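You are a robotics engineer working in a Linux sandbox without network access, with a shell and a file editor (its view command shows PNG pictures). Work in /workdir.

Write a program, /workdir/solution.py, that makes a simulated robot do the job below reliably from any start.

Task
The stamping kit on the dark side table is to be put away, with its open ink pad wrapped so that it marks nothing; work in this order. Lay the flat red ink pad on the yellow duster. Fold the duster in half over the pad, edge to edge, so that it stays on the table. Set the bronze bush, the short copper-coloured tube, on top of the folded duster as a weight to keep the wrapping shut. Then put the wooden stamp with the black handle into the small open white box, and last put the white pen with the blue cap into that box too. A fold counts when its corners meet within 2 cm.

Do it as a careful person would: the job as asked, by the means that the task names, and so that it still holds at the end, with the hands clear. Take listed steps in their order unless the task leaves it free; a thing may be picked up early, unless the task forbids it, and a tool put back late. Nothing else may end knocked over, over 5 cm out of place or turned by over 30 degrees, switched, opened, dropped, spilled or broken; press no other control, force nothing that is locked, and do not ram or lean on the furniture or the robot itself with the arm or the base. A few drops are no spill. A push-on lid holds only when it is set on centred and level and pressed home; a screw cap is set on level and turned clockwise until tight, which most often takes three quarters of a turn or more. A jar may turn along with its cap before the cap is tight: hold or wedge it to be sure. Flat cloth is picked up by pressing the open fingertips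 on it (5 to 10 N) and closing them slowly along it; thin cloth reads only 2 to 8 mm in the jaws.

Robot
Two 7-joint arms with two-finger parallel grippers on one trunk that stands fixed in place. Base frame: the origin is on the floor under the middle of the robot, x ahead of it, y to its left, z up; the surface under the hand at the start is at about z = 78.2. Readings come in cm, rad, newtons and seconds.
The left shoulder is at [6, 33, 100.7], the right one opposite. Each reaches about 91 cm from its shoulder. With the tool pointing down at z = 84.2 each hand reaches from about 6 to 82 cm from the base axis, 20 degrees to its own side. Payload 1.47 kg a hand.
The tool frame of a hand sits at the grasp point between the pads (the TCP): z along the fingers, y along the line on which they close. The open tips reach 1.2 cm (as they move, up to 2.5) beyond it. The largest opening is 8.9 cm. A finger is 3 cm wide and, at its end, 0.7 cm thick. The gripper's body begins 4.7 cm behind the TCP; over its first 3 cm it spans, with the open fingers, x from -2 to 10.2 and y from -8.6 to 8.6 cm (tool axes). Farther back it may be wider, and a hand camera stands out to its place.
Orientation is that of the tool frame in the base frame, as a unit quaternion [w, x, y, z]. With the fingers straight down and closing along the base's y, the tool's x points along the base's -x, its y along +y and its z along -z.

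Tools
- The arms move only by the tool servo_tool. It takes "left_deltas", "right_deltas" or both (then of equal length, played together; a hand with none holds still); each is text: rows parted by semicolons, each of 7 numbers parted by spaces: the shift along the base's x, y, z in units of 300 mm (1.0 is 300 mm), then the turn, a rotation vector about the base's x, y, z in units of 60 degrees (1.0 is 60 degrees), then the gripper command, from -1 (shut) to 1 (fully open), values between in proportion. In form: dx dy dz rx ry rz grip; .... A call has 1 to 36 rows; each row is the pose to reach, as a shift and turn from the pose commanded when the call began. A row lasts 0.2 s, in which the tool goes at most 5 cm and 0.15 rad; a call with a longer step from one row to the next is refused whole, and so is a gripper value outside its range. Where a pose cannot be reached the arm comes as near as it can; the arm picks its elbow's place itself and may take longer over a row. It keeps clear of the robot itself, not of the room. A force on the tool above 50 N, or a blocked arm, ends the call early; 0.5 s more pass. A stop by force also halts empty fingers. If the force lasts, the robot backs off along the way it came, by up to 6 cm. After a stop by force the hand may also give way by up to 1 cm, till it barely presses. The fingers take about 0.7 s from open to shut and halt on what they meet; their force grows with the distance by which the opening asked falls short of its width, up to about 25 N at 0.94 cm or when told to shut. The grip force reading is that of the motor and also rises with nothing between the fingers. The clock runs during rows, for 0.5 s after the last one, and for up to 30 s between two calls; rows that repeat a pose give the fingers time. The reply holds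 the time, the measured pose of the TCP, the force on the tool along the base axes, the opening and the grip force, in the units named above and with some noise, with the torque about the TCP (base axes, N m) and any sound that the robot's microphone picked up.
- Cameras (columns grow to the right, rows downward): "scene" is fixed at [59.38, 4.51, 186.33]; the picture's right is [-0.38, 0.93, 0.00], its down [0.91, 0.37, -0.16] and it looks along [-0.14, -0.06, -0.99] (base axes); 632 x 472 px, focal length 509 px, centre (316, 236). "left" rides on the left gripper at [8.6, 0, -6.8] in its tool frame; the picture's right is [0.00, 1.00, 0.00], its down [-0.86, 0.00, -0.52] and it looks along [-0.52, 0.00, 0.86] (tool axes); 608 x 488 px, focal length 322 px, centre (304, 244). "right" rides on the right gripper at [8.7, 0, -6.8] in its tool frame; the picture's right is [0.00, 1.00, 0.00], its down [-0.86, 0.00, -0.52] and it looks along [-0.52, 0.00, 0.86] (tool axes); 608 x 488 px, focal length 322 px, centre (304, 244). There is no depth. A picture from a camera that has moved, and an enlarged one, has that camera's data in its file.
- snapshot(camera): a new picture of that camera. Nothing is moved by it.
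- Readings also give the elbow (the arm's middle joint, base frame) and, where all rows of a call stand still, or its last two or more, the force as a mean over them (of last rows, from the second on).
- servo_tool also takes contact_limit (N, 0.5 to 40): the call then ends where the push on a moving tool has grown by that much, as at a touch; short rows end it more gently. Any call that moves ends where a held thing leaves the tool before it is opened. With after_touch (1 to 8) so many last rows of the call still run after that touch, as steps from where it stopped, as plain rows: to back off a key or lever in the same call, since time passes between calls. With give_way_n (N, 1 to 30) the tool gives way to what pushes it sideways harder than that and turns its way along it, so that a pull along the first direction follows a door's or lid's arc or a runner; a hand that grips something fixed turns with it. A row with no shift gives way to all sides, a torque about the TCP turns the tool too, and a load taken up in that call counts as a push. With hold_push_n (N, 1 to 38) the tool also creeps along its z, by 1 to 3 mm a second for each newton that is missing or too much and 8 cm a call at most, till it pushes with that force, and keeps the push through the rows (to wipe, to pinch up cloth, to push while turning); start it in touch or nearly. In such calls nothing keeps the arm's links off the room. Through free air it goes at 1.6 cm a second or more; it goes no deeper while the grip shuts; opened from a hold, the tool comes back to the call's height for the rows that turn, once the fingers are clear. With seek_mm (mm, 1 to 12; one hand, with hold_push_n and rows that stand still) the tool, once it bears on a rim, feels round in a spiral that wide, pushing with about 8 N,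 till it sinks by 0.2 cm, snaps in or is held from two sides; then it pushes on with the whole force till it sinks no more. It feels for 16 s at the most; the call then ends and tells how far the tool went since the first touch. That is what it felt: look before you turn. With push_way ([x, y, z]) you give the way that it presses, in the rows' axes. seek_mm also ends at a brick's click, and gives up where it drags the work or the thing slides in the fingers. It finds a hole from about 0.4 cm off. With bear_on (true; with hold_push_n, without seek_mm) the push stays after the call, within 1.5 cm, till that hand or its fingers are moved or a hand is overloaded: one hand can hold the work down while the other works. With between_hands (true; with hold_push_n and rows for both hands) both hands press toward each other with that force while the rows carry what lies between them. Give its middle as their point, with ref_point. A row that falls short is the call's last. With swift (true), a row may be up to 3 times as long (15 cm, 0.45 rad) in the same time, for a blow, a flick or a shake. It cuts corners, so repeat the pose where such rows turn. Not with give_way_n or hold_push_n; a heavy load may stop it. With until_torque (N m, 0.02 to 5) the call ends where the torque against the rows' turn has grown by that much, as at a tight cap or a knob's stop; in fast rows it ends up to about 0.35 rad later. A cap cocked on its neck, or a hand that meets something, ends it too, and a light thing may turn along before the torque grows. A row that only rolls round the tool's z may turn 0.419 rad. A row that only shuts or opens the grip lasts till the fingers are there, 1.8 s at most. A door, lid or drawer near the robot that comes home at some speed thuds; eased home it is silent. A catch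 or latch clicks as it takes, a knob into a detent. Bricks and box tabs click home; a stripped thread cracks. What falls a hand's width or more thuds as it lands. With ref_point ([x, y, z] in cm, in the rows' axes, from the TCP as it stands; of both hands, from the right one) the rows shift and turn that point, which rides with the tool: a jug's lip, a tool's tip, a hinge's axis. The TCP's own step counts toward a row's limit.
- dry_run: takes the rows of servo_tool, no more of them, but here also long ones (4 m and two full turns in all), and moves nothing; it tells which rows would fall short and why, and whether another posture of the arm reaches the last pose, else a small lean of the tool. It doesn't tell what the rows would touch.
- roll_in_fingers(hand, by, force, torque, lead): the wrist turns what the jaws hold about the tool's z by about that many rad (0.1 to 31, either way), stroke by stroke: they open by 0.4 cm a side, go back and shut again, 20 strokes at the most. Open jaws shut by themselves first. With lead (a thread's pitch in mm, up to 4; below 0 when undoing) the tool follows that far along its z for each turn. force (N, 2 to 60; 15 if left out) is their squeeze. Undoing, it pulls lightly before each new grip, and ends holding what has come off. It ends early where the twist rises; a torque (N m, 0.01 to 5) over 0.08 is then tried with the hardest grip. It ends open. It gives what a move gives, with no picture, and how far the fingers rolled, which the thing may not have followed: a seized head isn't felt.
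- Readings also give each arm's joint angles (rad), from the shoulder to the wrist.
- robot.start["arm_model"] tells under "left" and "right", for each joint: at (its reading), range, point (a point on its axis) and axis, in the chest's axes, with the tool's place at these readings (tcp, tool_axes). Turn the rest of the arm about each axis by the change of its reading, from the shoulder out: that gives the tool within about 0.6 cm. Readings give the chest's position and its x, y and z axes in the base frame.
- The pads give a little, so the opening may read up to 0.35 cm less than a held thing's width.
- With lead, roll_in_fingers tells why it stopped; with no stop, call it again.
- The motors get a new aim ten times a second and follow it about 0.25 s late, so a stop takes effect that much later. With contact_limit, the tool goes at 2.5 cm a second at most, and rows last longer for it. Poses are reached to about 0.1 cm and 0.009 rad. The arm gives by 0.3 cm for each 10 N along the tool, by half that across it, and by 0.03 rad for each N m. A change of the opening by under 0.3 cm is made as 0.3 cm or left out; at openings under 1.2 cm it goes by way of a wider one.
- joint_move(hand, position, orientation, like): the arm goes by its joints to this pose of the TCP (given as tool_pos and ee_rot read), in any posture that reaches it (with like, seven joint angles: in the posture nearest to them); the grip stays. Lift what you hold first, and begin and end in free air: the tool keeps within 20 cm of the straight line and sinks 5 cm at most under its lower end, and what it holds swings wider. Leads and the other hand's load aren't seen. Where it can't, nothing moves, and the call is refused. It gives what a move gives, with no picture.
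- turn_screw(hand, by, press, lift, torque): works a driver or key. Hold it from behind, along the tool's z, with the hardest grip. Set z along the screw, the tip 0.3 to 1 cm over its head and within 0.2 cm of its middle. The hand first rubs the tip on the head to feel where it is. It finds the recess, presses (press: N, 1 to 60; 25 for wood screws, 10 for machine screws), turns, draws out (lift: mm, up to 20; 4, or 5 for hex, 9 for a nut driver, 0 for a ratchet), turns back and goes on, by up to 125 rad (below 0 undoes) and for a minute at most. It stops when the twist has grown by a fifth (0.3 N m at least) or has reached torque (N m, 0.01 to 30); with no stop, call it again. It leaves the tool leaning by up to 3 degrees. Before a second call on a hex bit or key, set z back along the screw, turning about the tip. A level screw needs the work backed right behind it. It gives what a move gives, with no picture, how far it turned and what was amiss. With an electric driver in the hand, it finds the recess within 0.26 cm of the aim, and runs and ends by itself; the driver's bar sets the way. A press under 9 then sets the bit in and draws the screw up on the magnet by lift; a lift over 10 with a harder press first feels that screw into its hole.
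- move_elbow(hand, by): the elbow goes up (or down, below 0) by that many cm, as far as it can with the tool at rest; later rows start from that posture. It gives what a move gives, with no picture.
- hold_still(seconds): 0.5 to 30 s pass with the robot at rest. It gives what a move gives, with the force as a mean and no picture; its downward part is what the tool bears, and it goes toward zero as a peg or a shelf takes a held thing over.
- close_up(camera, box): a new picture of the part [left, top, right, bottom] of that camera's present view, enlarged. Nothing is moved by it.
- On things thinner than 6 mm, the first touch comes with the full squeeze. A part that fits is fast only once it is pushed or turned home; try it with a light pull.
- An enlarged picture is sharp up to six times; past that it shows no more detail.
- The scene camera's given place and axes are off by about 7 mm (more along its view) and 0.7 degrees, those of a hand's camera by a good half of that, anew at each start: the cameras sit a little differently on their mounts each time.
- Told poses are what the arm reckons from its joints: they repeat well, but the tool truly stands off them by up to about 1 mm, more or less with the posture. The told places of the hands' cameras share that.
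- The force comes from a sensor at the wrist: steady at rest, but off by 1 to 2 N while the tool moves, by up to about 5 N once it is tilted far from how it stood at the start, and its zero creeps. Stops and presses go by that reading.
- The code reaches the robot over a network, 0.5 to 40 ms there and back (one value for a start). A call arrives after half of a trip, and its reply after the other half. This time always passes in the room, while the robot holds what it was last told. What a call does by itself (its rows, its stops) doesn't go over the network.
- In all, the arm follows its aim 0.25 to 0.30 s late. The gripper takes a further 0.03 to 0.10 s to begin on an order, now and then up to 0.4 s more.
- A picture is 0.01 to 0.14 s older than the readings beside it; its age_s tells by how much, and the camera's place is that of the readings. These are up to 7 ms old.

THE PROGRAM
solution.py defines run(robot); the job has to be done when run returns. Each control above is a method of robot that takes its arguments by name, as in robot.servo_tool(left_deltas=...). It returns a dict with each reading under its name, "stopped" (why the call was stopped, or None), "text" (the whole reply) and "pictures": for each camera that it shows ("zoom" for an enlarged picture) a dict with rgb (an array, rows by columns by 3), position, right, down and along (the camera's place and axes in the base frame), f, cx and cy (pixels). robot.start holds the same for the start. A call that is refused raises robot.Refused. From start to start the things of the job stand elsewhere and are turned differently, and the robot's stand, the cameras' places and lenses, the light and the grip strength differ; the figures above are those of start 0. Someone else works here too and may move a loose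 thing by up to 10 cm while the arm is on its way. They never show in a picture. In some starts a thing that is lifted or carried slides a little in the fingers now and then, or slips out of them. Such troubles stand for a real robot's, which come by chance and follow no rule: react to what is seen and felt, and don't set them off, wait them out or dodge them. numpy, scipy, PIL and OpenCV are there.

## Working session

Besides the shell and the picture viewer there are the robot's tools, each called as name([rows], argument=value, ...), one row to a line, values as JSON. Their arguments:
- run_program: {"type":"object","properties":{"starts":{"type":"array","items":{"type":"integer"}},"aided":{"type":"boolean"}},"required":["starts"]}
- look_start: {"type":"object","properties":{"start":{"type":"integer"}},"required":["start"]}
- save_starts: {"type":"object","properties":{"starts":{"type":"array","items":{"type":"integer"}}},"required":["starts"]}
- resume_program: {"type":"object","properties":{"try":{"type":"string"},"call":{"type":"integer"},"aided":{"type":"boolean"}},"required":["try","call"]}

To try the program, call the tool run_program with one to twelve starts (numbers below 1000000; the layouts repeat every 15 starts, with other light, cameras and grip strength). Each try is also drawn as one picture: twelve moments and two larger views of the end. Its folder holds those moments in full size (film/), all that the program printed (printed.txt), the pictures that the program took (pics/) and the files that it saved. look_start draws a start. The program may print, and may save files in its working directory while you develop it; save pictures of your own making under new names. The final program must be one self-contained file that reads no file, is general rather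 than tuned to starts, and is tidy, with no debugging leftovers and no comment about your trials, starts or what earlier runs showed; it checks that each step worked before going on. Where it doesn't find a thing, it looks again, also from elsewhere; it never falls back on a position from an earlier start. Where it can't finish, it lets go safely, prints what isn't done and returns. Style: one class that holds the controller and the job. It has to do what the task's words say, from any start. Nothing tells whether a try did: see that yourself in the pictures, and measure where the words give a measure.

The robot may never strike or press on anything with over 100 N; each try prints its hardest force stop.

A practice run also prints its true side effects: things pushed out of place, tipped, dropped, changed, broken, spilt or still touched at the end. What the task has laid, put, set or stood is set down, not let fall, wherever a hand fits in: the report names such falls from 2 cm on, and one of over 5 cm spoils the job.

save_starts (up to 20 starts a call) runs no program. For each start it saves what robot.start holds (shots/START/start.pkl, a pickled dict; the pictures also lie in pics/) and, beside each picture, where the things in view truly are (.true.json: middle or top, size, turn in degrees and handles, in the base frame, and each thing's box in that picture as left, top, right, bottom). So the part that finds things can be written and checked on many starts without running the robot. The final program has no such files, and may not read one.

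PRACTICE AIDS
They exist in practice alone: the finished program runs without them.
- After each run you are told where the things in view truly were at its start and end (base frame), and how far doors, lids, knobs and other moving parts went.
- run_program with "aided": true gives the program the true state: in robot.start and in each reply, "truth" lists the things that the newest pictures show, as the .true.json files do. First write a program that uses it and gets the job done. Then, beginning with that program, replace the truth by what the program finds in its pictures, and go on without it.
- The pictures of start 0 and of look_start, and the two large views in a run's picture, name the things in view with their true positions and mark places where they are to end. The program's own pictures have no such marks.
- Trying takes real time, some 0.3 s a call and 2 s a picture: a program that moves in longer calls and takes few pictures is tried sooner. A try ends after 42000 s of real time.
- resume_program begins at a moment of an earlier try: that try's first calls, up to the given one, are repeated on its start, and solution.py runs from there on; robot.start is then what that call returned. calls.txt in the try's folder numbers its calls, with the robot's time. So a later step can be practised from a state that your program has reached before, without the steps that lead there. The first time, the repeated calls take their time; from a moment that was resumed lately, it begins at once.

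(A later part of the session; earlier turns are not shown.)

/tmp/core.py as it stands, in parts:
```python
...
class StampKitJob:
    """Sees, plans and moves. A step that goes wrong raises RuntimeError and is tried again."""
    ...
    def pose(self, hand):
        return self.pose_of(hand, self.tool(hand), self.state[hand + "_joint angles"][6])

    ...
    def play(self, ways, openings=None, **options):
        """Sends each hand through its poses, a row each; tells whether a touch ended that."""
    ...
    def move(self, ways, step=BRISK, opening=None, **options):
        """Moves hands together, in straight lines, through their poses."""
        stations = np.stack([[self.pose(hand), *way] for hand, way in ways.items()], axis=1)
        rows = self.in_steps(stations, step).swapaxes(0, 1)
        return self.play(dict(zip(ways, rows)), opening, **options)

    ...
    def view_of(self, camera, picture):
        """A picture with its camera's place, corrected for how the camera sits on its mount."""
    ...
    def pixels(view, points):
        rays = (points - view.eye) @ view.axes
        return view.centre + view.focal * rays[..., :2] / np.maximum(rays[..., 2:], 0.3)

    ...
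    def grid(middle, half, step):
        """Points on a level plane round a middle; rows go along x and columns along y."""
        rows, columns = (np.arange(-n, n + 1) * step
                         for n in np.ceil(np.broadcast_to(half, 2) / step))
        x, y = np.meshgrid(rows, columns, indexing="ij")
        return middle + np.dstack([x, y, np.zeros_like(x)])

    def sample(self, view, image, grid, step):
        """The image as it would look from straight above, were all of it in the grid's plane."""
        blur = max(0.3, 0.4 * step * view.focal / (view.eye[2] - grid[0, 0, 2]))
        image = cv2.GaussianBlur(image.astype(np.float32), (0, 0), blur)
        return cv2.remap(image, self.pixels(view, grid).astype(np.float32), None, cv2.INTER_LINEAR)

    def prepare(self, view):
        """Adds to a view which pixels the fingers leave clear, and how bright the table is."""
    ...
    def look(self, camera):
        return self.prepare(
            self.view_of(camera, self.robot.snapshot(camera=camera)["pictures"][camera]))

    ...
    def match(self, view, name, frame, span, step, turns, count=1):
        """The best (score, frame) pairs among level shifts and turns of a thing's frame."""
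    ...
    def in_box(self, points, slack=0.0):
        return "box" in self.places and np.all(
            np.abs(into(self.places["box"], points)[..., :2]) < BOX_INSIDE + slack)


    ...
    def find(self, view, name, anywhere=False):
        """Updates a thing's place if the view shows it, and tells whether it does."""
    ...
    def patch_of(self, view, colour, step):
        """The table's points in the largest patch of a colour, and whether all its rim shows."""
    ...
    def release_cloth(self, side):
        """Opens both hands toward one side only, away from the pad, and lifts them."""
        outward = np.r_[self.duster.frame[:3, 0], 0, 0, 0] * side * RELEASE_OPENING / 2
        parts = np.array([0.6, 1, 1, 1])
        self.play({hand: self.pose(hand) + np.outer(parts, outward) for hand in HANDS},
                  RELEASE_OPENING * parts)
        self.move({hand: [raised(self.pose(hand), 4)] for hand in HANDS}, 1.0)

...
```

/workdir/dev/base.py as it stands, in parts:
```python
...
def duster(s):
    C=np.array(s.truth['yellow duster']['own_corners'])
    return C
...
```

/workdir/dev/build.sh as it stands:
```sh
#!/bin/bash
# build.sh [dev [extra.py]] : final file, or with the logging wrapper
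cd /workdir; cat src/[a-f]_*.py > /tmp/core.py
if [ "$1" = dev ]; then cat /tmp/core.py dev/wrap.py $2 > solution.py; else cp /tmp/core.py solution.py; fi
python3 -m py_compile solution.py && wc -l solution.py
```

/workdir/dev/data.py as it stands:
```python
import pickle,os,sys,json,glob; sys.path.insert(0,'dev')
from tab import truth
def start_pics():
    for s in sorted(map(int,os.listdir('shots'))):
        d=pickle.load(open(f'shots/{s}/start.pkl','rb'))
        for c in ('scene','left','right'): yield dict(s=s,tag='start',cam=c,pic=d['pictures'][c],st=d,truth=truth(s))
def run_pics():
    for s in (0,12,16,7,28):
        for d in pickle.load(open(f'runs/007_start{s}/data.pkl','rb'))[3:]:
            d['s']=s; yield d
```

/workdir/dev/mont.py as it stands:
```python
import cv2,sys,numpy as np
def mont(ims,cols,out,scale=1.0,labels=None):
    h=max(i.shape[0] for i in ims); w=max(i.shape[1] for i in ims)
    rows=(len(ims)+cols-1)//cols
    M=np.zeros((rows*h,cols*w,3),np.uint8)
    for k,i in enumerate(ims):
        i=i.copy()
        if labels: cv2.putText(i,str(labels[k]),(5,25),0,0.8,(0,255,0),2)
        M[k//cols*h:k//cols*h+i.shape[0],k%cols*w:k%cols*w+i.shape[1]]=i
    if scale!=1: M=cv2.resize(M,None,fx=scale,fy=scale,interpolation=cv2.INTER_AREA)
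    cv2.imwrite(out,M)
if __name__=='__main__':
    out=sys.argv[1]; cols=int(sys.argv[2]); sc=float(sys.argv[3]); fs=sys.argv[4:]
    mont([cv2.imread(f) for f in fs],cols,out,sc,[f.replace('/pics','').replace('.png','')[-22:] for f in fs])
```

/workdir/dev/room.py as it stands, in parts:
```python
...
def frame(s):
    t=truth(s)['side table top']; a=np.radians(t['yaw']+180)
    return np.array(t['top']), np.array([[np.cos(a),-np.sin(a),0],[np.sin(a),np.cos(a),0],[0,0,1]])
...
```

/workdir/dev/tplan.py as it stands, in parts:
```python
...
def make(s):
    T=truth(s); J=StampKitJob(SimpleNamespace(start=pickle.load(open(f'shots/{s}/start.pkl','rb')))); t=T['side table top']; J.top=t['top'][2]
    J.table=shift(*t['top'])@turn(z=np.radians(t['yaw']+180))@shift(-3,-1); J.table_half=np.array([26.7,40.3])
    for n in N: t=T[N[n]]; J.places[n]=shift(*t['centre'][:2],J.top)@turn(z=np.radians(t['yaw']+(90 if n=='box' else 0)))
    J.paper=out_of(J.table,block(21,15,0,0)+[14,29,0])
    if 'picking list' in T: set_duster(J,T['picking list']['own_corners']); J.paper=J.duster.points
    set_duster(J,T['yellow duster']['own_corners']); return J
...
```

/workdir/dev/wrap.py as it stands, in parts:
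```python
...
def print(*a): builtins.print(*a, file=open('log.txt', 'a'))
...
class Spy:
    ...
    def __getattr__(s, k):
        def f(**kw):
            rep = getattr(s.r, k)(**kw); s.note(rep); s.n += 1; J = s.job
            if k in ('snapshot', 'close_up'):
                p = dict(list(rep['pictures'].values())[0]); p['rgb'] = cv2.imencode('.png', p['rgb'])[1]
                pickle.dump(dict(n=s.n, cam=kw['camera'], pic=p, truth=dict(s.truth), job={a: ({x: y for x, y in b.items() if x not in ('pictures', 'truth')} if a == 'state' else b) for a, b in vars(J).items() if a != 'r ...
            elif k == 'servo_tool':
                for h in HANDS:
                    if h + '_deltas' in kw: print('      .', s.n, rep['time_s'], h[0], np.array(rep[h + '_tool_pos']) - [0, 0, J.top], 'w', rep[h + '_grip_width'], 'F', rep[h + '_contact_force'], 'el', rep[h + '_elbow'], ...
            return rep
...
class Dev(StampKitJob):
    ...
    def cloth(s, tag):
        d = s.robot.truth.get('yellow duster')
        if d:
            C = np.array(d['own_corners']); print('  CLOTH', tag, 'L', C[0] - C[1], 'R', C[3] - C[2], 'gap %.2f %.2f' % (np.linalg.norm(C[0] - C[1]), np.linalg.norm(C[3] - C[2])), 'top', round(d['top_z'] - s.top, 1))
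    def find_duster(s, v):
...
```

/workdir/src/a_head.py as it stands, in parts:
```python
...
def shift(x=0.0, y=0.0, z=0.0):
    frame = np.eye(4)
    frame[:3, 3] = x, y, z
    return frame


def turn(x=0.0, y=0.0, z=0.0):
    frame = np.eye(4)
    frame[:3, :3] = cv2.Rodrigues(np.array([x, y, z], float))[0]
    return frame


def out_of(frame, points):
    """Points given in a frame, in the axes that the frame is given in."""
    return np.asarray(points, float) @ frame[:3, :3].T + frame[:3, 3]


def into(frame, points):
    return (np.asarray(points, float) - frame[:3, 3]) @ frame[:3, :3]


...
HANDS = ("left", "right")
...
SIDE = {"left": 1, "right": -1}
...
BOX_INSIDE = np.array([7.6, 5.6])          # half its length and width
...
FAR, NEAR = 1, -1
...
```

View /workdir/runs/009_start7/film.png

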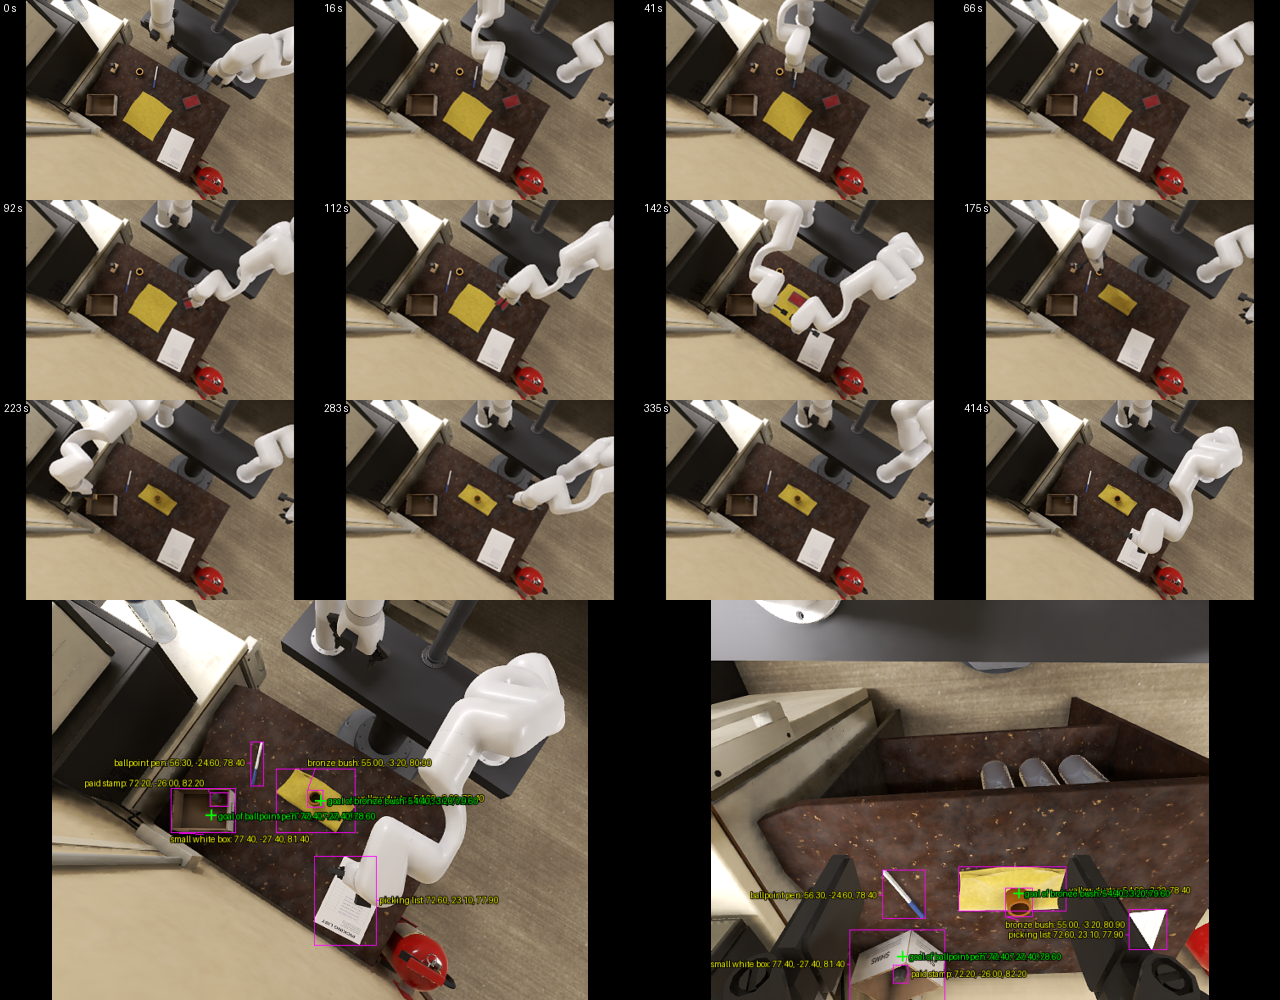

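```bash
cd /workdir && cat > dev/rec.py <<'E'
import sys,pickle,glob; sys.path[:0]=['/workdir/dev','/tmp']
from core import *
from mont import mont
np.set_printoptions(precision=2,suppress=True,linewidth=200)
N={'pad':'red ink pad','bush':'bronze bush','stamp':'paid stamp','pen':'ballpoint pen','box':'small white box'}
def recs(pat):
    for f in sorted(glob.glob(f'/workdir/runs/{pat}/data.pkl')):
        fh=open(f,'rb')
        while True:
            try: d=pickle.load(fh)
            except EOFError: break
            d['run']=f.split('/')[-2]; yield d
def load(d):
    J=StampKitJob(SimpleNamespace(start={})); vars(J).update(d['job']); J.places=dict(J.places); p=dict(d['pic']); p['rgb']=cv2.imdecode(p['rgb'],1)
    return J,J.prepare(J.view_of(d['cam'],p))
def crop(J,v,c,half,size=300,gamma=.7):
    px=J.pixels(v,np.array(c,float)); k=v.focal/np.linalg.norm(v.eye-c)*half; h=size/2
    M=np.array([[h/k,0,h-px[0]*h/k],[0,h/k,h-px[1]*h/k]])
    return (255*(cv2.warpAffine(v.rgb[...,::-1].copy(),M,(size,size))/255.)**gamma).astype(np.uint8)
E
cat > /tmp/v.py <<'E'
import sys; sys.path.insert(0,'dev')
from rec import *
ims=[];lab=[];cnt=Counter()
for d in recs('009_*'):
    if 'stamp' not in d['job']['places']: continue
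    J,v=load(d); c=np.array(d['truth']['paid stamp']['centre'])
    if J.in_box(c) and c[2]<J.top+5:
        px=J.pixels(v,c)
        if not(0<px[0]<600 and 0<px[1]<480): continue
        cnt[d['run'],d['cam']]+=1
        if cnt[d['run'],d['cam']]<=(1 if d['cam']=='scene' else 2) and d['cam']!='left' or (d['run'].endswith('24') and d['n']>105):
            ims.append(crop(J,v,J.places['box'][:3,3]+[0,0,4],13)); lab.append(f"{d['run'][9:]} {d['n']} {d['cam']}")
mont(ims,5,'/tmp/m.png',1,lab)
E
python3 /tmp/v.py; grep -B3 -m2 "forearm" runs/009_start10/log.txt | cut -c1-200; ls runs/009_start10/ runs/009_start10/film; tail -5 runs/009_start10/calls.txt | cut -c1-200
```

```text
  grasp pen ('right', array([ 63.99, -29.06,  81.78,  -2.07,   0.14,   0.26])) cpu 1.3
      . 97 214.0 r [ 78.24 -38.34  19.64] w 2.75 F [0.0, 0.2, -1.1] el [29.49, -44.39, 114.89] q7 -1.204 
      . 98 216.1 r [ 78.43 -38.08  18.24] w 2.75 F [0.2, 0.1, -0.8] el [29.3, -45.0, 114.68] q7 -1.182 e commanded pose is now the measured one
Trying to put the stamp into the box: stopped in row 9 (right hand): the arm was blocked (forearm on something outside); the commanded pose is now the measured one
--
  grasp pen ('right', array([ 63.98, -28.7 ,  81.81,  -2.05,   0.15,   0.01])) cpu 1.3
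      . 124 281.8 r [ 81.16 -39.62  19.57] w 2.79 F [-0.2, 0.3, -0.9] el [32.21, -41.11, 112.3] q7 -1.354 
      . 125 283.6 r [ 81.37 -39.26  19.37] w 2.79 F [0.0, 0.1, -0.7] el [31.79, -41.8, 112.7] q7 -1.332 e commanded pose is now the measured one
Trying to put the stamp into the box: stopped in row 7 (right hand): the arm was blocked (forearm on something outside); the commanded pose is now the measured one
runs/009_start10/:
calls.txt
data.pkl
film
film.png
log.txt
pics
printed.txt
solution.py

runs/009_start10/film:
00_0s.png
01_11s.png
02_46s.png
03_66s.png
04_88s.png
05_115s.png
06_145s.png
07_184s.png
08_227s.png
09_274s.png
10_346s.png
11_410s.png
173 397.0 s servo_tool
174 401.1 s servo_tool
175 407.5 s servo_tool
176 408.6 s servo_tool
177 410.0 s servo_tool
```

View /tmp/m.png

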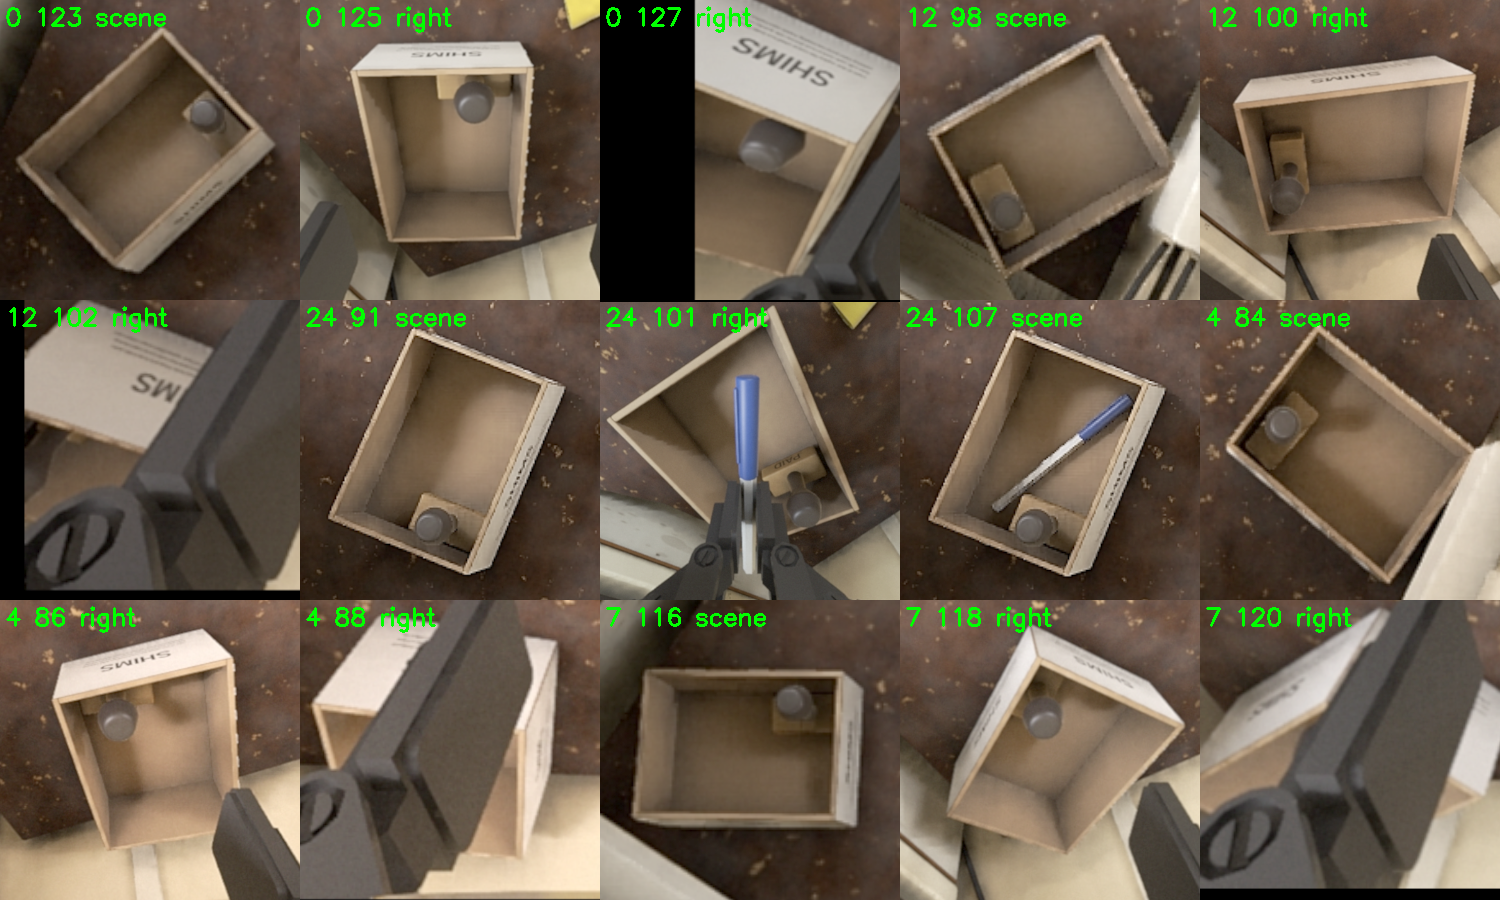

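```bash
cd /workdir && cat > /tmp/v.py <<'E'
import sys; sys.path.insert(0,'dev')
from rec import *
ims=[];lab=[]
for d in recs('009_start10'):
    if d['n'] in (92,95,122,83): J,v=load(d); ims.append((255*(v.rgb[...,::-1]/255.)**.7).astype(np.uint8)); lab.append(d['n']); print(d['n'],J.pose('right'),J.state['right_joint angles'],J.state['right_elbow'])
ims+= [cv2.imread(f'runs/009_start10/film/{f}.png') for f in ('09_274s','10_346s')]; lab+=['274','346']
mont(ims,3,'/tmp/m.png',.8,lab)
print(pickle.load(open('shots/0/start.pkl','rb'))['arm_model']['right'])
E
python3 /tmp/v.py; grep -E "^ +\. (9[1-9]|1[12][0-9]|1[4-7][0-9]) .* r " runs/009_start10/log.txt | cut -c7-120 | awk '$4+0>60 || $4 ~ /\[[6-8]/ || $5+0>60'
```

```text
83 [ 23.02 -13.96 105.98   0.    -0.     0.  ] [1.803, -1.005, -0.557, 2.382, -0.463, 1.672, -1.714] [13.8, -54.1, 120.21]
92 [ 78.59 -29.82  98.47  -1.61   0.29   0.03] [2.641, -0.988, -1.993, 1.019, -0.949, 1.283, -1.134] [30.8, -41.09, 114.99]
95 [ 78.09 -38.9   98.46  -1.61   0.3    0.03] [2.484, -0.998, -1.958, 1.038, -0.941, 1.279, -1.262] [29.29, -44.89, 114.9]
122 [ 81.55 -28.95  98.5   -1.58   0.31   0.02] [2.829, -1.084, -2.049, 0.73, -0.981, 1.344, -1.239] [33.2, -36.89, 112.3]
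{'at': [1.17635, -0.6634, -0.46094, 2.05617, -0.28047, 1.69559, -2.37225], 'range': [[-3.05433, 3.05433], [-2.02458, 2.05949], [-3.05433, 3.05433], [-0.05236, 3.15905], [-3.05433, 3.05433], [-1.65806, 3.10669], [-3.05433, 3.05433]], 'point': [[6.0, -33.0, 0.0], [6.0, -33.0, 0.0], [-0.93, -49.66, 23.09], [2.65, -47.13, 25.98], [27.93, -25.65, 37.5], [27.93, -25.65, 37.5], [33.36, -20.4, 27.76]], 'axis': [[0.0, 0.0, 1.0], [-0.9232, 0.3842, 0.0], [-0.2366, -0.5685, 0.7879], [-0.6922, 0.6677, 0.2739], [0.7134, 0.6903, 0.1203], [-0.6953, 0.7187, -0.0009], [-0.0024, -0.0036, -1.0]], 'slides': [False, False, False, False, False, False, False], 'tcp': [33.33, -20.46, 12.78], 'tool_axes': [[-1.0, 0.0005, 0.0024], [0.0005, 1.0, -0.0036], [-0.0024, -0.0036, -1.0]]}
```

View /tmp/m.png

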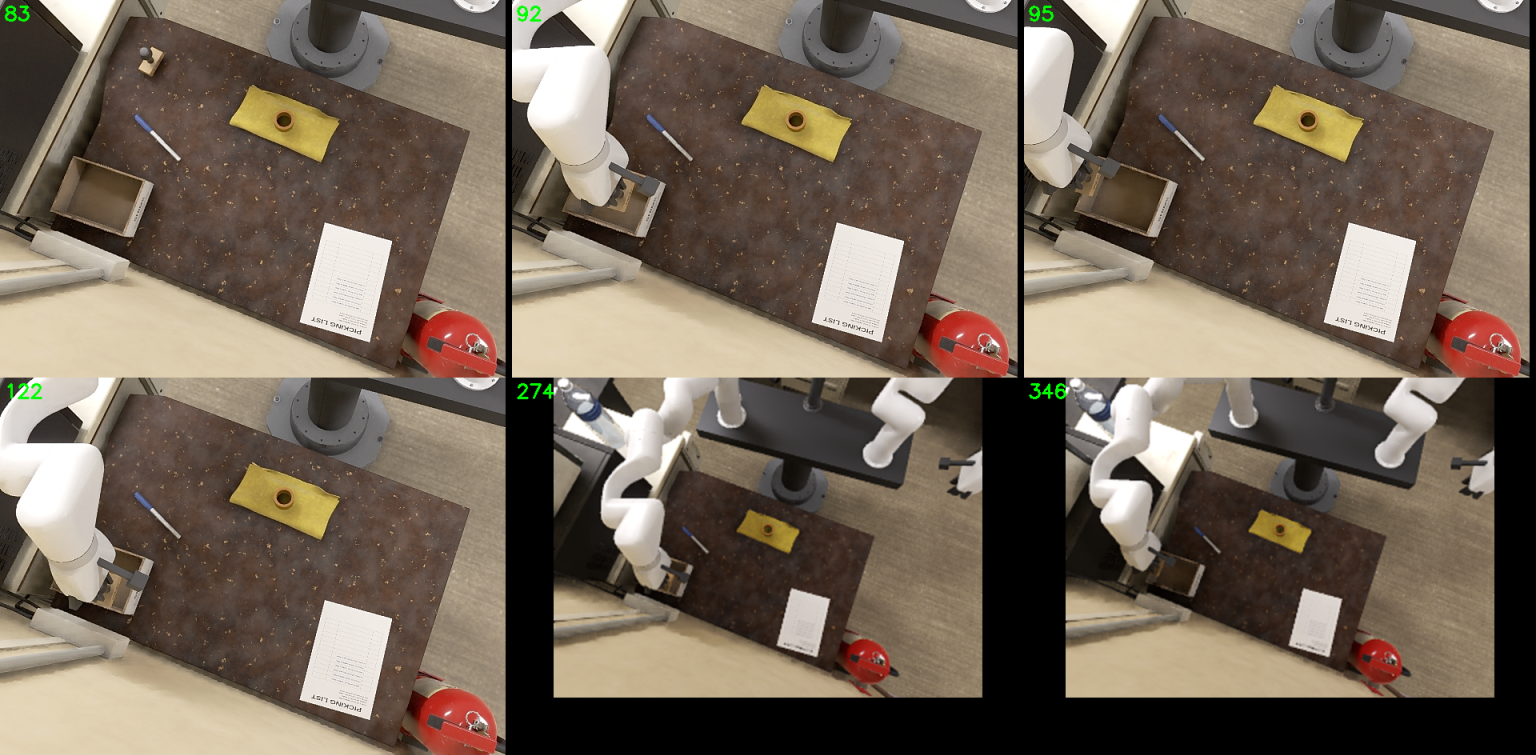

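```bash
cd /workdir && cat > /tmp/v.py <<'E'
import sys; sys.path.insert(0,'dev')
from rec import *
ims=[];lab=[]
for d in recs('009_start4'):
    if d['n'] in (45,46,51,61,88,90,96,98,100):
        J,v=load(d); c=J.duster.frame[:3,3]; px=J.pixels(v,c)
        if d['n']<50: ims.append(cv2.resize(v.rgb[...,::-1],(500,400)))
        elif 0<px[0]<600 and 0<px[1]<480: ims.append(crop(J,v,c,14,500,1)[50:450])
        else: continue
        lab.append(f"{d['n']} {d['cam']}")
mont(ims,3,'/tmp/m.png',1,lab)
E
python3 /tmp/v.py; grep -A32 "fold the duster" runs/009_start4/log.txt | cut -c1-80
```

```text
STEP 36 81.3 fold the duster cpu 0.0
      . 37 89.1 l [63.28 16.67 13.04] w 3.43 F [0.2, 0.0, 0.5] el [23.09, 27.81,
      . 37 89.1 r [64.45 -1.88 13.  ] w 3.48 F [-0.1, 0.1, -0.1] el [26.1, -20.4
  corner left 1 before [ 0.23 -0.23] now [0.11 0.01]
  corner right 1 before [-0.13 -0.05] now [-0.13 -0.17]
      . 40 90.8 l [66.63 17.2   4.57] w 3.43 F [0.4, -0.3, 0.1] el [27.59, 26.88
      . 40 90.8 r [68.03 -1.76  4.59] w 3.48 F [-0.4, -0.2, 0.2] el [29.68, -19.
      . 41 92.9 l [66.72 17.14  2.55] w 3.43 F [0.1, 0.1, 0.8] el [28.21, 26.61,
      . 42 95.0 r [68.01 -1.76  2.53] w 3.48 F [0.1, -0.2, 1.2] el [29.91, -19.3
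      . 43 97.8 l [65.17 17.03  2.54] w 0.23 F [1.4, 0.1, 4.9] el [27.22, 26.72,
      . 43 97.8 r [66.45 -1.84  2.56] w 0.73 F [1.2, -0.3, 5.5] el [28.8, -19.4,
      . 44 100.7 l [56.02 16.35  9.75] w 0.23 F [-0.1, -0.2, 0.0] el [18.59, 28.
      . 44 100.7 r [57.33 -2.51  9.9 ] w 0.73 F [-0.1, -0.3, -0.6] el [21.51, -2
  corner left -1 before [-0.29  0.23] now [ 0.07 -0.01]
  corner right -1 before [-0.57  0.07] now [0.03 0.07]
      . 47 103.8 l [47.99 15.34  3.33] w 0.23 F [0.1, 0.2, 0.6] el [16.01, 28.7,
      . 47 103.8 r [49.36 -3.15  3.2 ] w 0.73 F [-0.4, -0.5, 0.5] el [18.6, -22.
      . 48 105.2 l [46.77 15.24  3.25] w 2.47 F [0.3, 0.0, -0.3] el [15.29, 28.9
      . 48 105.2 r [48.11 -3.25  3.13] w 2.44 F [-0.2, -0.6, 0.0] el [18.01, -23
      . 49 107.0 l [46.77 15.26  7.29] w 2.47 F [0.3, 0.2, -0.1] el [13.0, 29.9,
      . 49 107.0 r [48.1  -3.23  7.21] w 2.44 F [0.1, -0.3, 0.0] el [16.6, -24.5
      . 50 114.1 l [29.01 50.97 28.03] w 2.47 F [0.2, 0.1, -0.1] el [-11.3, 49.8
      . 50 114.1 r [ 22.97 -14.04  27.94] w 2.44 F [0.1, -0.2, 0.1] el [-2.89, -
  duster [51.88  6.24] depths [9.61 9.48] widths [22.49 22.14] area 235
  CLOTH seen L [ 0.1 -0.1  1. ] R [0.3 0.5 1.6] gap 1.01 1.70 top 1.6
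STEP 51 114.1 set the bush on the duster cpu 0.0
  grasp bush ('right', array([ 53.77, -28.61,  81.07,  -1.57,   0.  ,   0.  ])) 
      . 52 119.1 r [ 53.76 -28.64  13.04] w 6.6 F [-0.1, 0.2, 0.2] el [13.9, -31
    refine 53 right bush 0.77 err [-0.03  0.07  0.07] 0 tilt 0
      . 54 120.7 r [ 53.92 -28.48   7.07] w 6.6 F [-0.1, -0.5, 0.3] el [16.49, -
      . 55 123.5 r [ 54.04 -28.51   3.14] w 6.6 F [-0.7, -0.2, 0.1] el [18.7, -2
    refine 56 right bush 0.82 err [-0.03 -0.01  0.07] 0 tilt 0
      . 57 125.3 r [ 53.95 -28.57   3.14] w 4.39 F [-0.3, 0.2, 0.4] el [18.6, -2
```

View /tmp/m.png

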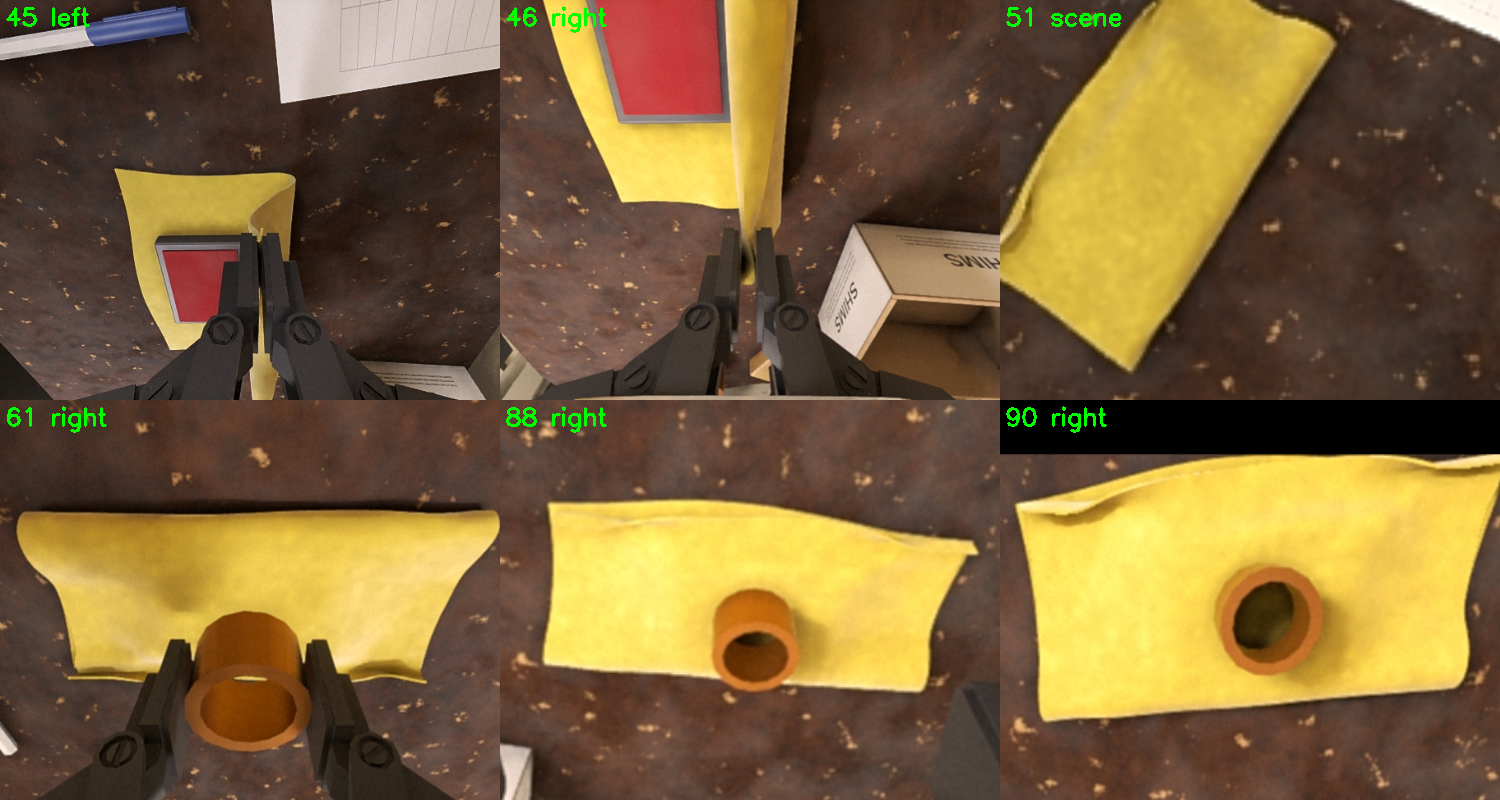

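```bash
cd /workdir && cat > /tmp/x.py <<'E'
def run(robot):
    spy = Spy(robot); J = spy.job = Dev(spy); J.top=77.95
    J.asked_opening={h:0 for h in HANDS}
    J.duster=SimpleNamespace(frame=shift(57,6,J.top)@turn(z=0.075)); u=np.r_[J.duster.frame[:3,0],0,0,0]
    def rep(t): spy.dry_run(left_deltas='0 0 0 0 0 0 1'); J.cloth(t)
    rep('held'); P={h:J.pose(h) for h in HANDS}
    def at(h,x,z): p=P[h]+u*x; p[2]=J.top+2.45+z; return p
    J.release_cloth(NEAR); rep('released')
    # landing is 1.6 inside the edge: x=-1.6 is the edge
    J.move({h:[at(h,1.0,3)] for h in HANDS},opening=0.0)
    J.move({h:[at(h,1.0,.6),at(h,-.6,.6)] for h in HANDS},0.4); rep('comb to -0.6'); J.look('left'); J.look('right')
    J.move({h:[at(h,-.6,4)] for h in HANDS},1); rep('up')
    J.move({h:[at(h,1.0,4),at(h,1.0,.45),at(h,-1.5,.45)] for h in HANDS},0.5); rep('comb to -1.5'); J.look('left'); J.look('right')
    J.move({h:[at(h,-1.5,4)] for h in HANDS},1); rep('up')
    J.move({h:[at(h,0.5,4),at(h,0.5,.45),at(h,-1.3,.45)] for h in HANDS},0.6); J.play({h:[J.pose(h)]*6 for h in HANDS},hold_push_n=5); rep('press')
    J.move({h:[at(h,-1.3,4)] for h in HANDS},1); rep('up'); J.look('left'); J.look('right')
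E
dev/build.sh dev /tmp/x.py; grep -h -E "comb': [1-9]" -A8 runs/00[356]*/log.txt runs/00[356]*/printed.txt 2>/dev/null | cut -c1-150 | head -30
```

```text
1232 solution.py
{'ang': 0, 'open': 3.0, 'bite': 1.6, 'side': 1.6, 'comp': 1, 'tilt0': 0, 'tilt1': 0, 'comb': 2, 'rel': 1.5, 'h': 0.9, 'ang1': 0, 'land': 1.0, 'drag': 
laid L [21.8 -0.3  0. ] R [21.8 -0.3  0. ] bottom [46.3  5.5 77.6] [ 45.8 -16.5  77.6] top_z 77.7 w 8.48 8.88 0.0 0.0 t 9.1
STOP stopped in row 6 (left hand): the force on the tool changed by as much as was asked; the commanded pose now lies on the row's line, as far along 
STOP stopped in row 5 (right hand): the force on the tool changed by as much as was asked; the commanded pose now lies on the row's line, as far along
pinched L [21.1 -0.5 -0.1] R [20.2  0.  -0.1] bottom [46.8  5.5 77.6] [ 46.1 -16.4  77.6] top_z 78.0 w 0.0 0.13 22.7 27.9 t 24.4
down L [ 17.4 -10.8   0. ] R [1.2 0.  0.2] bottom [46.9  5.5 77.6] [ 46.1 -16.4  77.6] top_z 80.5 w 0.0 0.08 22.4 28.2 t 30.5
open L [ 17.5 -10.7   0. ] R [ 1.6 -0.2  0.5] bottom [46.9  5.5 77.6] [ 46.2 -16.3  77.6] top_z 80.4 w 1.48 1.48 0.1 0.0 t 31.8
end L [ 17.6 -10.7   0. ] R [1.3 0.2 1. ] bottom [46.9  5.5 77.6] [ 46.  -16.3  77.6] top_z 80.4 w 1.48 1.48 0.0 0.1 t 34.6
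late L [ 17.6 -10.7   0. ] R [1.3 0.2 1. ] bottom [46.9  5.5 77.6] [ 46.  -16.3  77.6] top_z 80.4 w 1.48 1.48 0.1 0.0 t 41.1
--
{'ang': 0, 'open': 3.0, 'bite': 2.2, 'side': 1.6, 'comp': 1, 'tilt0': 0, 'tilt1': 30, 'comb': 2, 'rel': 2.5, 'h': 0.8, 'ang1': 0}
laid L [21.7  1.2  0. ] R [21.8  1.2  0. ] bottom [41.2  7.  78.6] [ 42.3 -15.   78.6] top_z 78.7 w 8.44 8.88 0.0 0.1 t 11.8
STOP stopped in row 4 (left hand): the force on the tool changed by as much as was asked; the commanded pose now lies on the row's line, as far along 
STOP stopped in row 5 (right hand): the force on the tool changed by as much as was asked; the commanded pose now lies on the row's line, as far along
pinched L [19.4  0.9  0. ] R [19.4  1.1  0. ] bottom [41.7  7.  78.6] [ 42.8 -14.9  78.6] top_z 79.4 w 0.36 0.23 4.2 28.0 t 27.4
mid L [6.  0.2 6.4] R [6.1 0.3 6.4] bottom [41.7  7.  78.6] [ 42.8 -14.9  78.6] top_z 85.7 w 0.23 0.23 27.0 28.2 t 31.2
down L [2.  0.  0.7] R [2.  0.2 0.6] bottom [41.7  7.  78.6] [ 42.8 -14.9  78.6] top_z 80.5 w 0.23 0.23 28.0 27.9 t 34.4
open L [ 2.1 -0.2  1.5] R [2.  0.2 1.5] bottom [41.3  6.9 78.6] [ 42.4 -14.8  78.6] top_z 80.8 w 2.52 2.52 0.1 0.1 t 35.8
end L [1.7 0.2 0.9] R [1.6 0.1 0.9] bottom [39.4  6.6 78.6] [ 40.6 -14.7  78.6] top_z 80.4 w 2.52 2.52 0.0 0.1 t 38.5
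```

resume_program(try="009_start4", call=47, aided=true)

```text
start 4: the program ran to its end; ended at 125 s after 24 calls; force stops 0; side effects: none; picture: runs/010_start4/film.png
truly, at the start (base frame, cm): red ink pad middle [36.2, 31.9, 78.5], turned 24.0 degrees; yellow duster middle [60.3, 5.3, 78.0], its own corners [[70.5, 17.6, 78.0], [48.8, 15.7, 78.0], [50.6, -6.2, 78.0], [72.3, -4.3, 78.0]], 100% lying open; side table top top [57.5, 5.3, 77.9], turned -174.0 degrees; bronze bush middle [54.0, -28.6, 79.4], turned 27.0 degrees; paid stamp middle [61.7, -24.0, 81.8], turned 63.0 degrees; small white box middle [73.7, -11.9, 81.4], turned 88.0 degrees; ballpoint pen middle [44.8, 24.4, 78.3], turned 11.0 degrees; picking list middle [65.7, 31.3, 77.9], its own corners [[53.8, 36.3, 77.9], [57.0, 21.8, 77.9], [77.5, 26.3, 77.9], [74.3, 40.8, 77.9]], 100% lying open
truly, at the end (base frame, cm): yellow duster middle [51.4, 6.1, 78.4], its own corners [[45.6, 16.8, 78.9], [46.2, 17.0, 78.0], [47.8, -4.9, 78.0], [47.0, -4.5, 79.2]], 50% lying open; side table top top [57.5, 5.3, 77.9], turned -174.0 degrees; bronze bush middle [54.0, -28.6, 79.4], turned 27.0 degrees; paid stamp middle [61.7, -24.0, 81.8], turned 63.0 degrees; small white box middle [73.7, -11.9, 81.4], turned 88.0 degrees; ballpoint pen middle [44.8, 24.4, 78.3], turned 11.0 degrees; picking list middle [65.7, 31.3, 77.9], its own corners [[53.8, 36.3, 77.9], [57.0, 21.8, 77.9], [77.5, 26.3, 77.9], [74.3, 40.8, 77.9]], 100% lying open
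truly, parts that move: microwave door turns from 0 (shut) to 100 (open) degrees: 0 at the start, 0 to 0 on the way, 0 at the end
```

```bash
cd /workdir && d=$(ls -d runs/* | tail -1); echo $d; grep CLOTH $d/log.txt
```

```text
runs/010_start4
  CLOTH held L [1.7 0.1 0.8] R [1.8 0.5 0.6] gap 1.88 1.96 top 2.5
  CLOTH released L [ 0.1 -0.1  1. ] R [0.3 0.5 1.6] gap 1.01 1.70 top 1.6
  CLOTH comb to -0.6 L [ 0.1 -0.1  1. ] R [-0.1  0.5  1.4] gap 1.01 1.49 top 1.6
  CLOTH up L [ 0.1 -0.1  1. ] R [0.1 0.5 1.6] gap 1.01 1.68 top 1.6
  CLOTH comb to -1.5 L [-0.8 -0.2  0.9] R [-1.1  0.4  0.9] gap 1.22 1.48 top 1.5
  CLOTH up L [-0.7 -0.1  0.9] R [-0.8  0.4  1.3] gap 1.14 1.58 top 1.5
  CLOTH press L [-0.4 -0.1  1. ] R [-1.2  0.3  0.7] gap 1.08 1.42 top 1.5
  CLOTH up L [-0.6 -0.2  0.9] R [-0.8  0.4  1.2] gap 1.10 1.50 top 1.5
```

```bash
cd /workdir && cat > dev/tbite.py <<'E'
from rec import *
import re
for run in sorted(glob.glob('runs/'+sys.argv[1])):
    run=run[5:]; D=list(recs(run)); log=open(f'runs/{run}/log.txt').read()
    for m in re.finditer(r'STEP (\d+) \S+ fold',log):
      H=[d for d in D if d['n']>int(m[1])]; E=next((d for d in H if d['cam']=='scene'),None)
      if E is None: continue
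      H=[d for d in H if d['n']<E['n']]; C1=np.array(E['truth']['yellow duster']['own_corners'])
      for d in H[:2]:
        J,v=load(d); h=d['cam']; P,_=J.patch_of(v,'yellow',.06); C=np.array(d['truth']['yellow duster']['own_corners'])[0 if h=='left' else 3]
        L=into(J.duster.frame,P)-into(J.duster.frame,C); L[:,1]*=-SIDE[h]
        e=np.array([L[abs(L[:,1]-y)<.2,0].max() for y in (.5,1,1.5,2,3,4,5)])
        g=(C1[0]-C1[1] if h=='left' else C1[3]-C1[2])@J.duster.frame[:3,:3]
        print(run,h[0],'edge',e,'w',H[-1]['job']['state'][h+'_grip_width'],'end',g.round(1),np.linalg.norm(g).round(2))
E
python3 dev/tbite.py '009*'
```

```text
009_start0 l edge [0.07 0.08 0.04 0.06 0.03 0.07 0.1 ] w 0.24 end [0.3 0.  1. ] 1.04
009_start0 r edge [-0.16 -0.18 -0.25 -0.33 -0.42 -0.52 -0.55] w 0.8 end [-0.3  0.6  1.5] 1.64
009_start10 l edge [ 0.08  0.04  0.01 -0.01 -0.03 -0.02 -0.03] w 0.82 end [-0.6 -0.2  1.4] 1.53
009_start10 r edge [ 0.15  0.04 -0.02 -0.07 -0.13 -0.15 -0.16] w 0.2 end [-0.2  0.5  1. ] 1.12
009_start12 l edge [0.1  0.09 0.07 0.07 0.06 0.08 0.11] w 0.23 end [-0.2 -0.1  1. ] 1.02
009_start12 r edge [ 0.09  0.01 -0.06 -0.1  -0.18 -0.26 -0.28] w 0.2 end [0.1 0.3 1. ] 1.05
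009_start24 l edge [0.16 0.14 0.15 0.15 0.1  0.17 0.17] w 0.26 end [ 0.1 -0.3  0.9] 0.95
009_start24 r edge [ 0.13  0.04 -0.05 -0.09 -0.21 -0.28 -0.29] w 0.19 end [0.3 0.6 1.5] 1.64
009_start4 l edge [0.16 0.18 0.15 0.16 0.17 0.23 0.23] w 0.23 end [ 0.1 -0.1  1. ] 1.01
009_start4 r edge [-0.05 -0.13 -0.21 -0.24 -0.35 -0.43 -0.46] w 0.73 end [0.3 0.5 1.6] 1.7
009_start7 l edge [ 0.02  0.   -0.01 -0.04 -0.02 -0.01  0.02] w 0.26 end [ 0.1 -0.3  1. ] 1.05
009_start7 r edge [ 0.   -0.05 -0.14 -0.18 -0.26 -0.33 -0.35] w 0.61 end [0.3 0.4 1.2] 1.3
```

```bash
cd /workdir && cat > /tmp/v.py <<'E'
import sys; sys.path.insert(0,'dev')
from rec import *
from data import start_pics
import tplan
def stats(J,v,knob):
    B=J.places['box']; g=out_of(B,J.grid([0,0,7],BOX_INSIDE-.3,.2)); rgb=cv2.GaussianBlur(J.sample(v,v.rgb,g,.2),(0,0),1)+4
    cool=rgb[...,2]/rgb[...,0]; disc=cv2.getStructuringElement(cv2.MORPH_ELLIPSE,(9,9))
    e=cv2.erode(cool,disc,borderValue=0); return np.median(cool),e.max(),cv2.erode(cool,np.ones((2,2),np.uint8)).max()
A=[];Bq=[]
for d in start_pics():
    if d['cam']=='scene' and d['s'] not in (22,37,7,52,67):
        J=tplan.make(d['s']); v=J.prepare(J.view_of('scene',d['pic'])); J.find(v,'box'); A.append(stats(J,v,0))
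cnt=Counter()
for d in recs('009_*'):
    if d['cam']!='scene' or 'stamp' not in d['job']['places'] or d['job']['load']: continue
    J,v=load(d); c=np.array(d['truth']['paid stamp']['centre']); k=bool(J.in_box(c)); cnt[d['run'],k]+=1
    if cnt[d['run'],k]<2 or d['n']==107 and k: print(d['run'],d['n'],k,np.array(stats(J,v,0)))
A=np.array(A); print(np.percentile(np.c_[A,A[:,1]/A[:,0]],[0,50,90,100],axis=0))
E
python3 /tmp/v.py; cat > dev/scan.py <<'E'
import sys,re,glob,numpy as np,collections
good=collections.defaultdict(list); bad=collections.defaultdict(list)
for f in sorted(glob.glob(f'runs/{sys.argv[1]}/log.txt')):
    for l in open(f):
        m=re.match(r'\s+(refine|search) (\d+) (\w+) (\w+) (\S+) err \[(.*?)\] (\S+)',l)
        if m:
            e=np.array(m[6].split(),float); k=m[4],m[3][0] if m[3]=='scene' else 'h'; b=np.hypot(*e[:2])>.9 or abs(float(m[7]))>8
            (bad if b else good)[k].append(float(m[5]))
            if b and float(m[5])>.4: print(f[5:-8],l.strip())
for k in sorted(good): print(k,'good',np.percentile(good[k],[0,5,50]).round(2),len(good[k]),'bad',np.sort(bad[k])[-3:],len(bad[k]))
E
python3 dev/scan.py '009*'
```

```text
009_start0 25 False [0.52 0.62 0.64]
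009_start0 123 True [0.52 0.79 0.9 ]
009_start10 29 False [0.51 0.61 0.66]
009_start12 20 False [0.58 0.68 0.71]
009_start12 98 True [0.59 0.72 0.77]
009_start24 22 False [0.55 0.63 0.65]
009_start24 91 True [0.57 0.78 0.88]
009_start24 107 True [0.59 0.78 1.59]
009_start4 20 False [0.53 0.6  0.62]
009_start4 84 True [0.53 0.75 0.82]
009_start7 29 False [0.53 0.59 0.64]
009_start7 116 True [0.52 0.79 0.85]
[[0.42 0.54 0.56 1.06]
 [0.55 0.62 0.65 1.14]
 [0.59 0.66 0.7  1.19]
 [0.6  0.67 0.81 1.29]]
009_start0 search 127 right stamp 0.46 err [ 8.08 -2.34 -2.78] 88 tilt 0 TIPPED
009_start0 refine 136 right stamp 0.53 err [ 8.04 -2.22 -2.78] 88 tilt 0 TIPPED
009_start0 search 136 right stamp 0.48 err [ 8.14 -2.28 -2.78] 88 tilt 0 TIPPED
009_start0 refine 145 right stamp 0.44 err [ 7.38 -1.95 -2.78] 85 tilt 0 TIPPED
009_start10 refine 117 right box 0.68 err [-0.02  1.04  0.15] -0 tilt 0
009_start10 search 117 right box 0.68 err [-0.06  1.02  0.15] 1 tilt 0
009_start10 refine 144 right box 0.68 err [-0.02  1.    0.15] -0 tilt 0
009_start10 search 144 right box 0.68 err [-0.02  0.94  0.15] -0 tilt 0
009_start12 search 25 left pad 0.49 err [0.45 2.01 0.03] 90 tilt 0
009_start12 refine 86 right box 0.65 err [0.61 1.17 0.08] 1 tilt 0
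009_start12 search 86 right box 0.65 err [0.61 1.17 0.08] 0 tilt 0
009_start24 refine 82 right box 0.69 err [ 1.32 -0.53  0.02] 0 tilt 0
009_start24 search 82 right box 0.69 err [ 1.4  -0.53  0.02] 1 tilt 0
009_start7 search 140 right stamp 0.41 err [11.6   2.37 -0.37] -4 tilt 0
('box', 'h') good [0.59 0.59 0.63] 24 bad [0.68 0.69 0.69] 8
('box', 's') good [0.24 0.25 0.4 ] 28 bad [0.28 0.32 0.33] 5
('bush', 'h') good [0.43 0.43 0.79] 19 bad [] 0
('bush', 's') good [0.43 0.46 0.57] 48 bad [] 0
('pad', 'h') good [0.53 0.54 0.69] 26 bad [-0.28 -0.16  0.49] 3
('pad', 's') good [0.61 0.63 0.69] 9 bad [-0.08 -0.02  0.2 ] 3
('pen', 'h') good [0.79 0.8  0.86] 14 bad [] 0
('pen', 's') good [0.15 0.33 0.9 ] 10 bad [0.24] 1
('stamp', 'h') good [0.02 0.05 0.53] 76 bad [0.46 0.48 0.53] 154
('stamp', 's') good [0.22 0.22 0.46] 31 bad [0.39 0.39 0.39] 25
```

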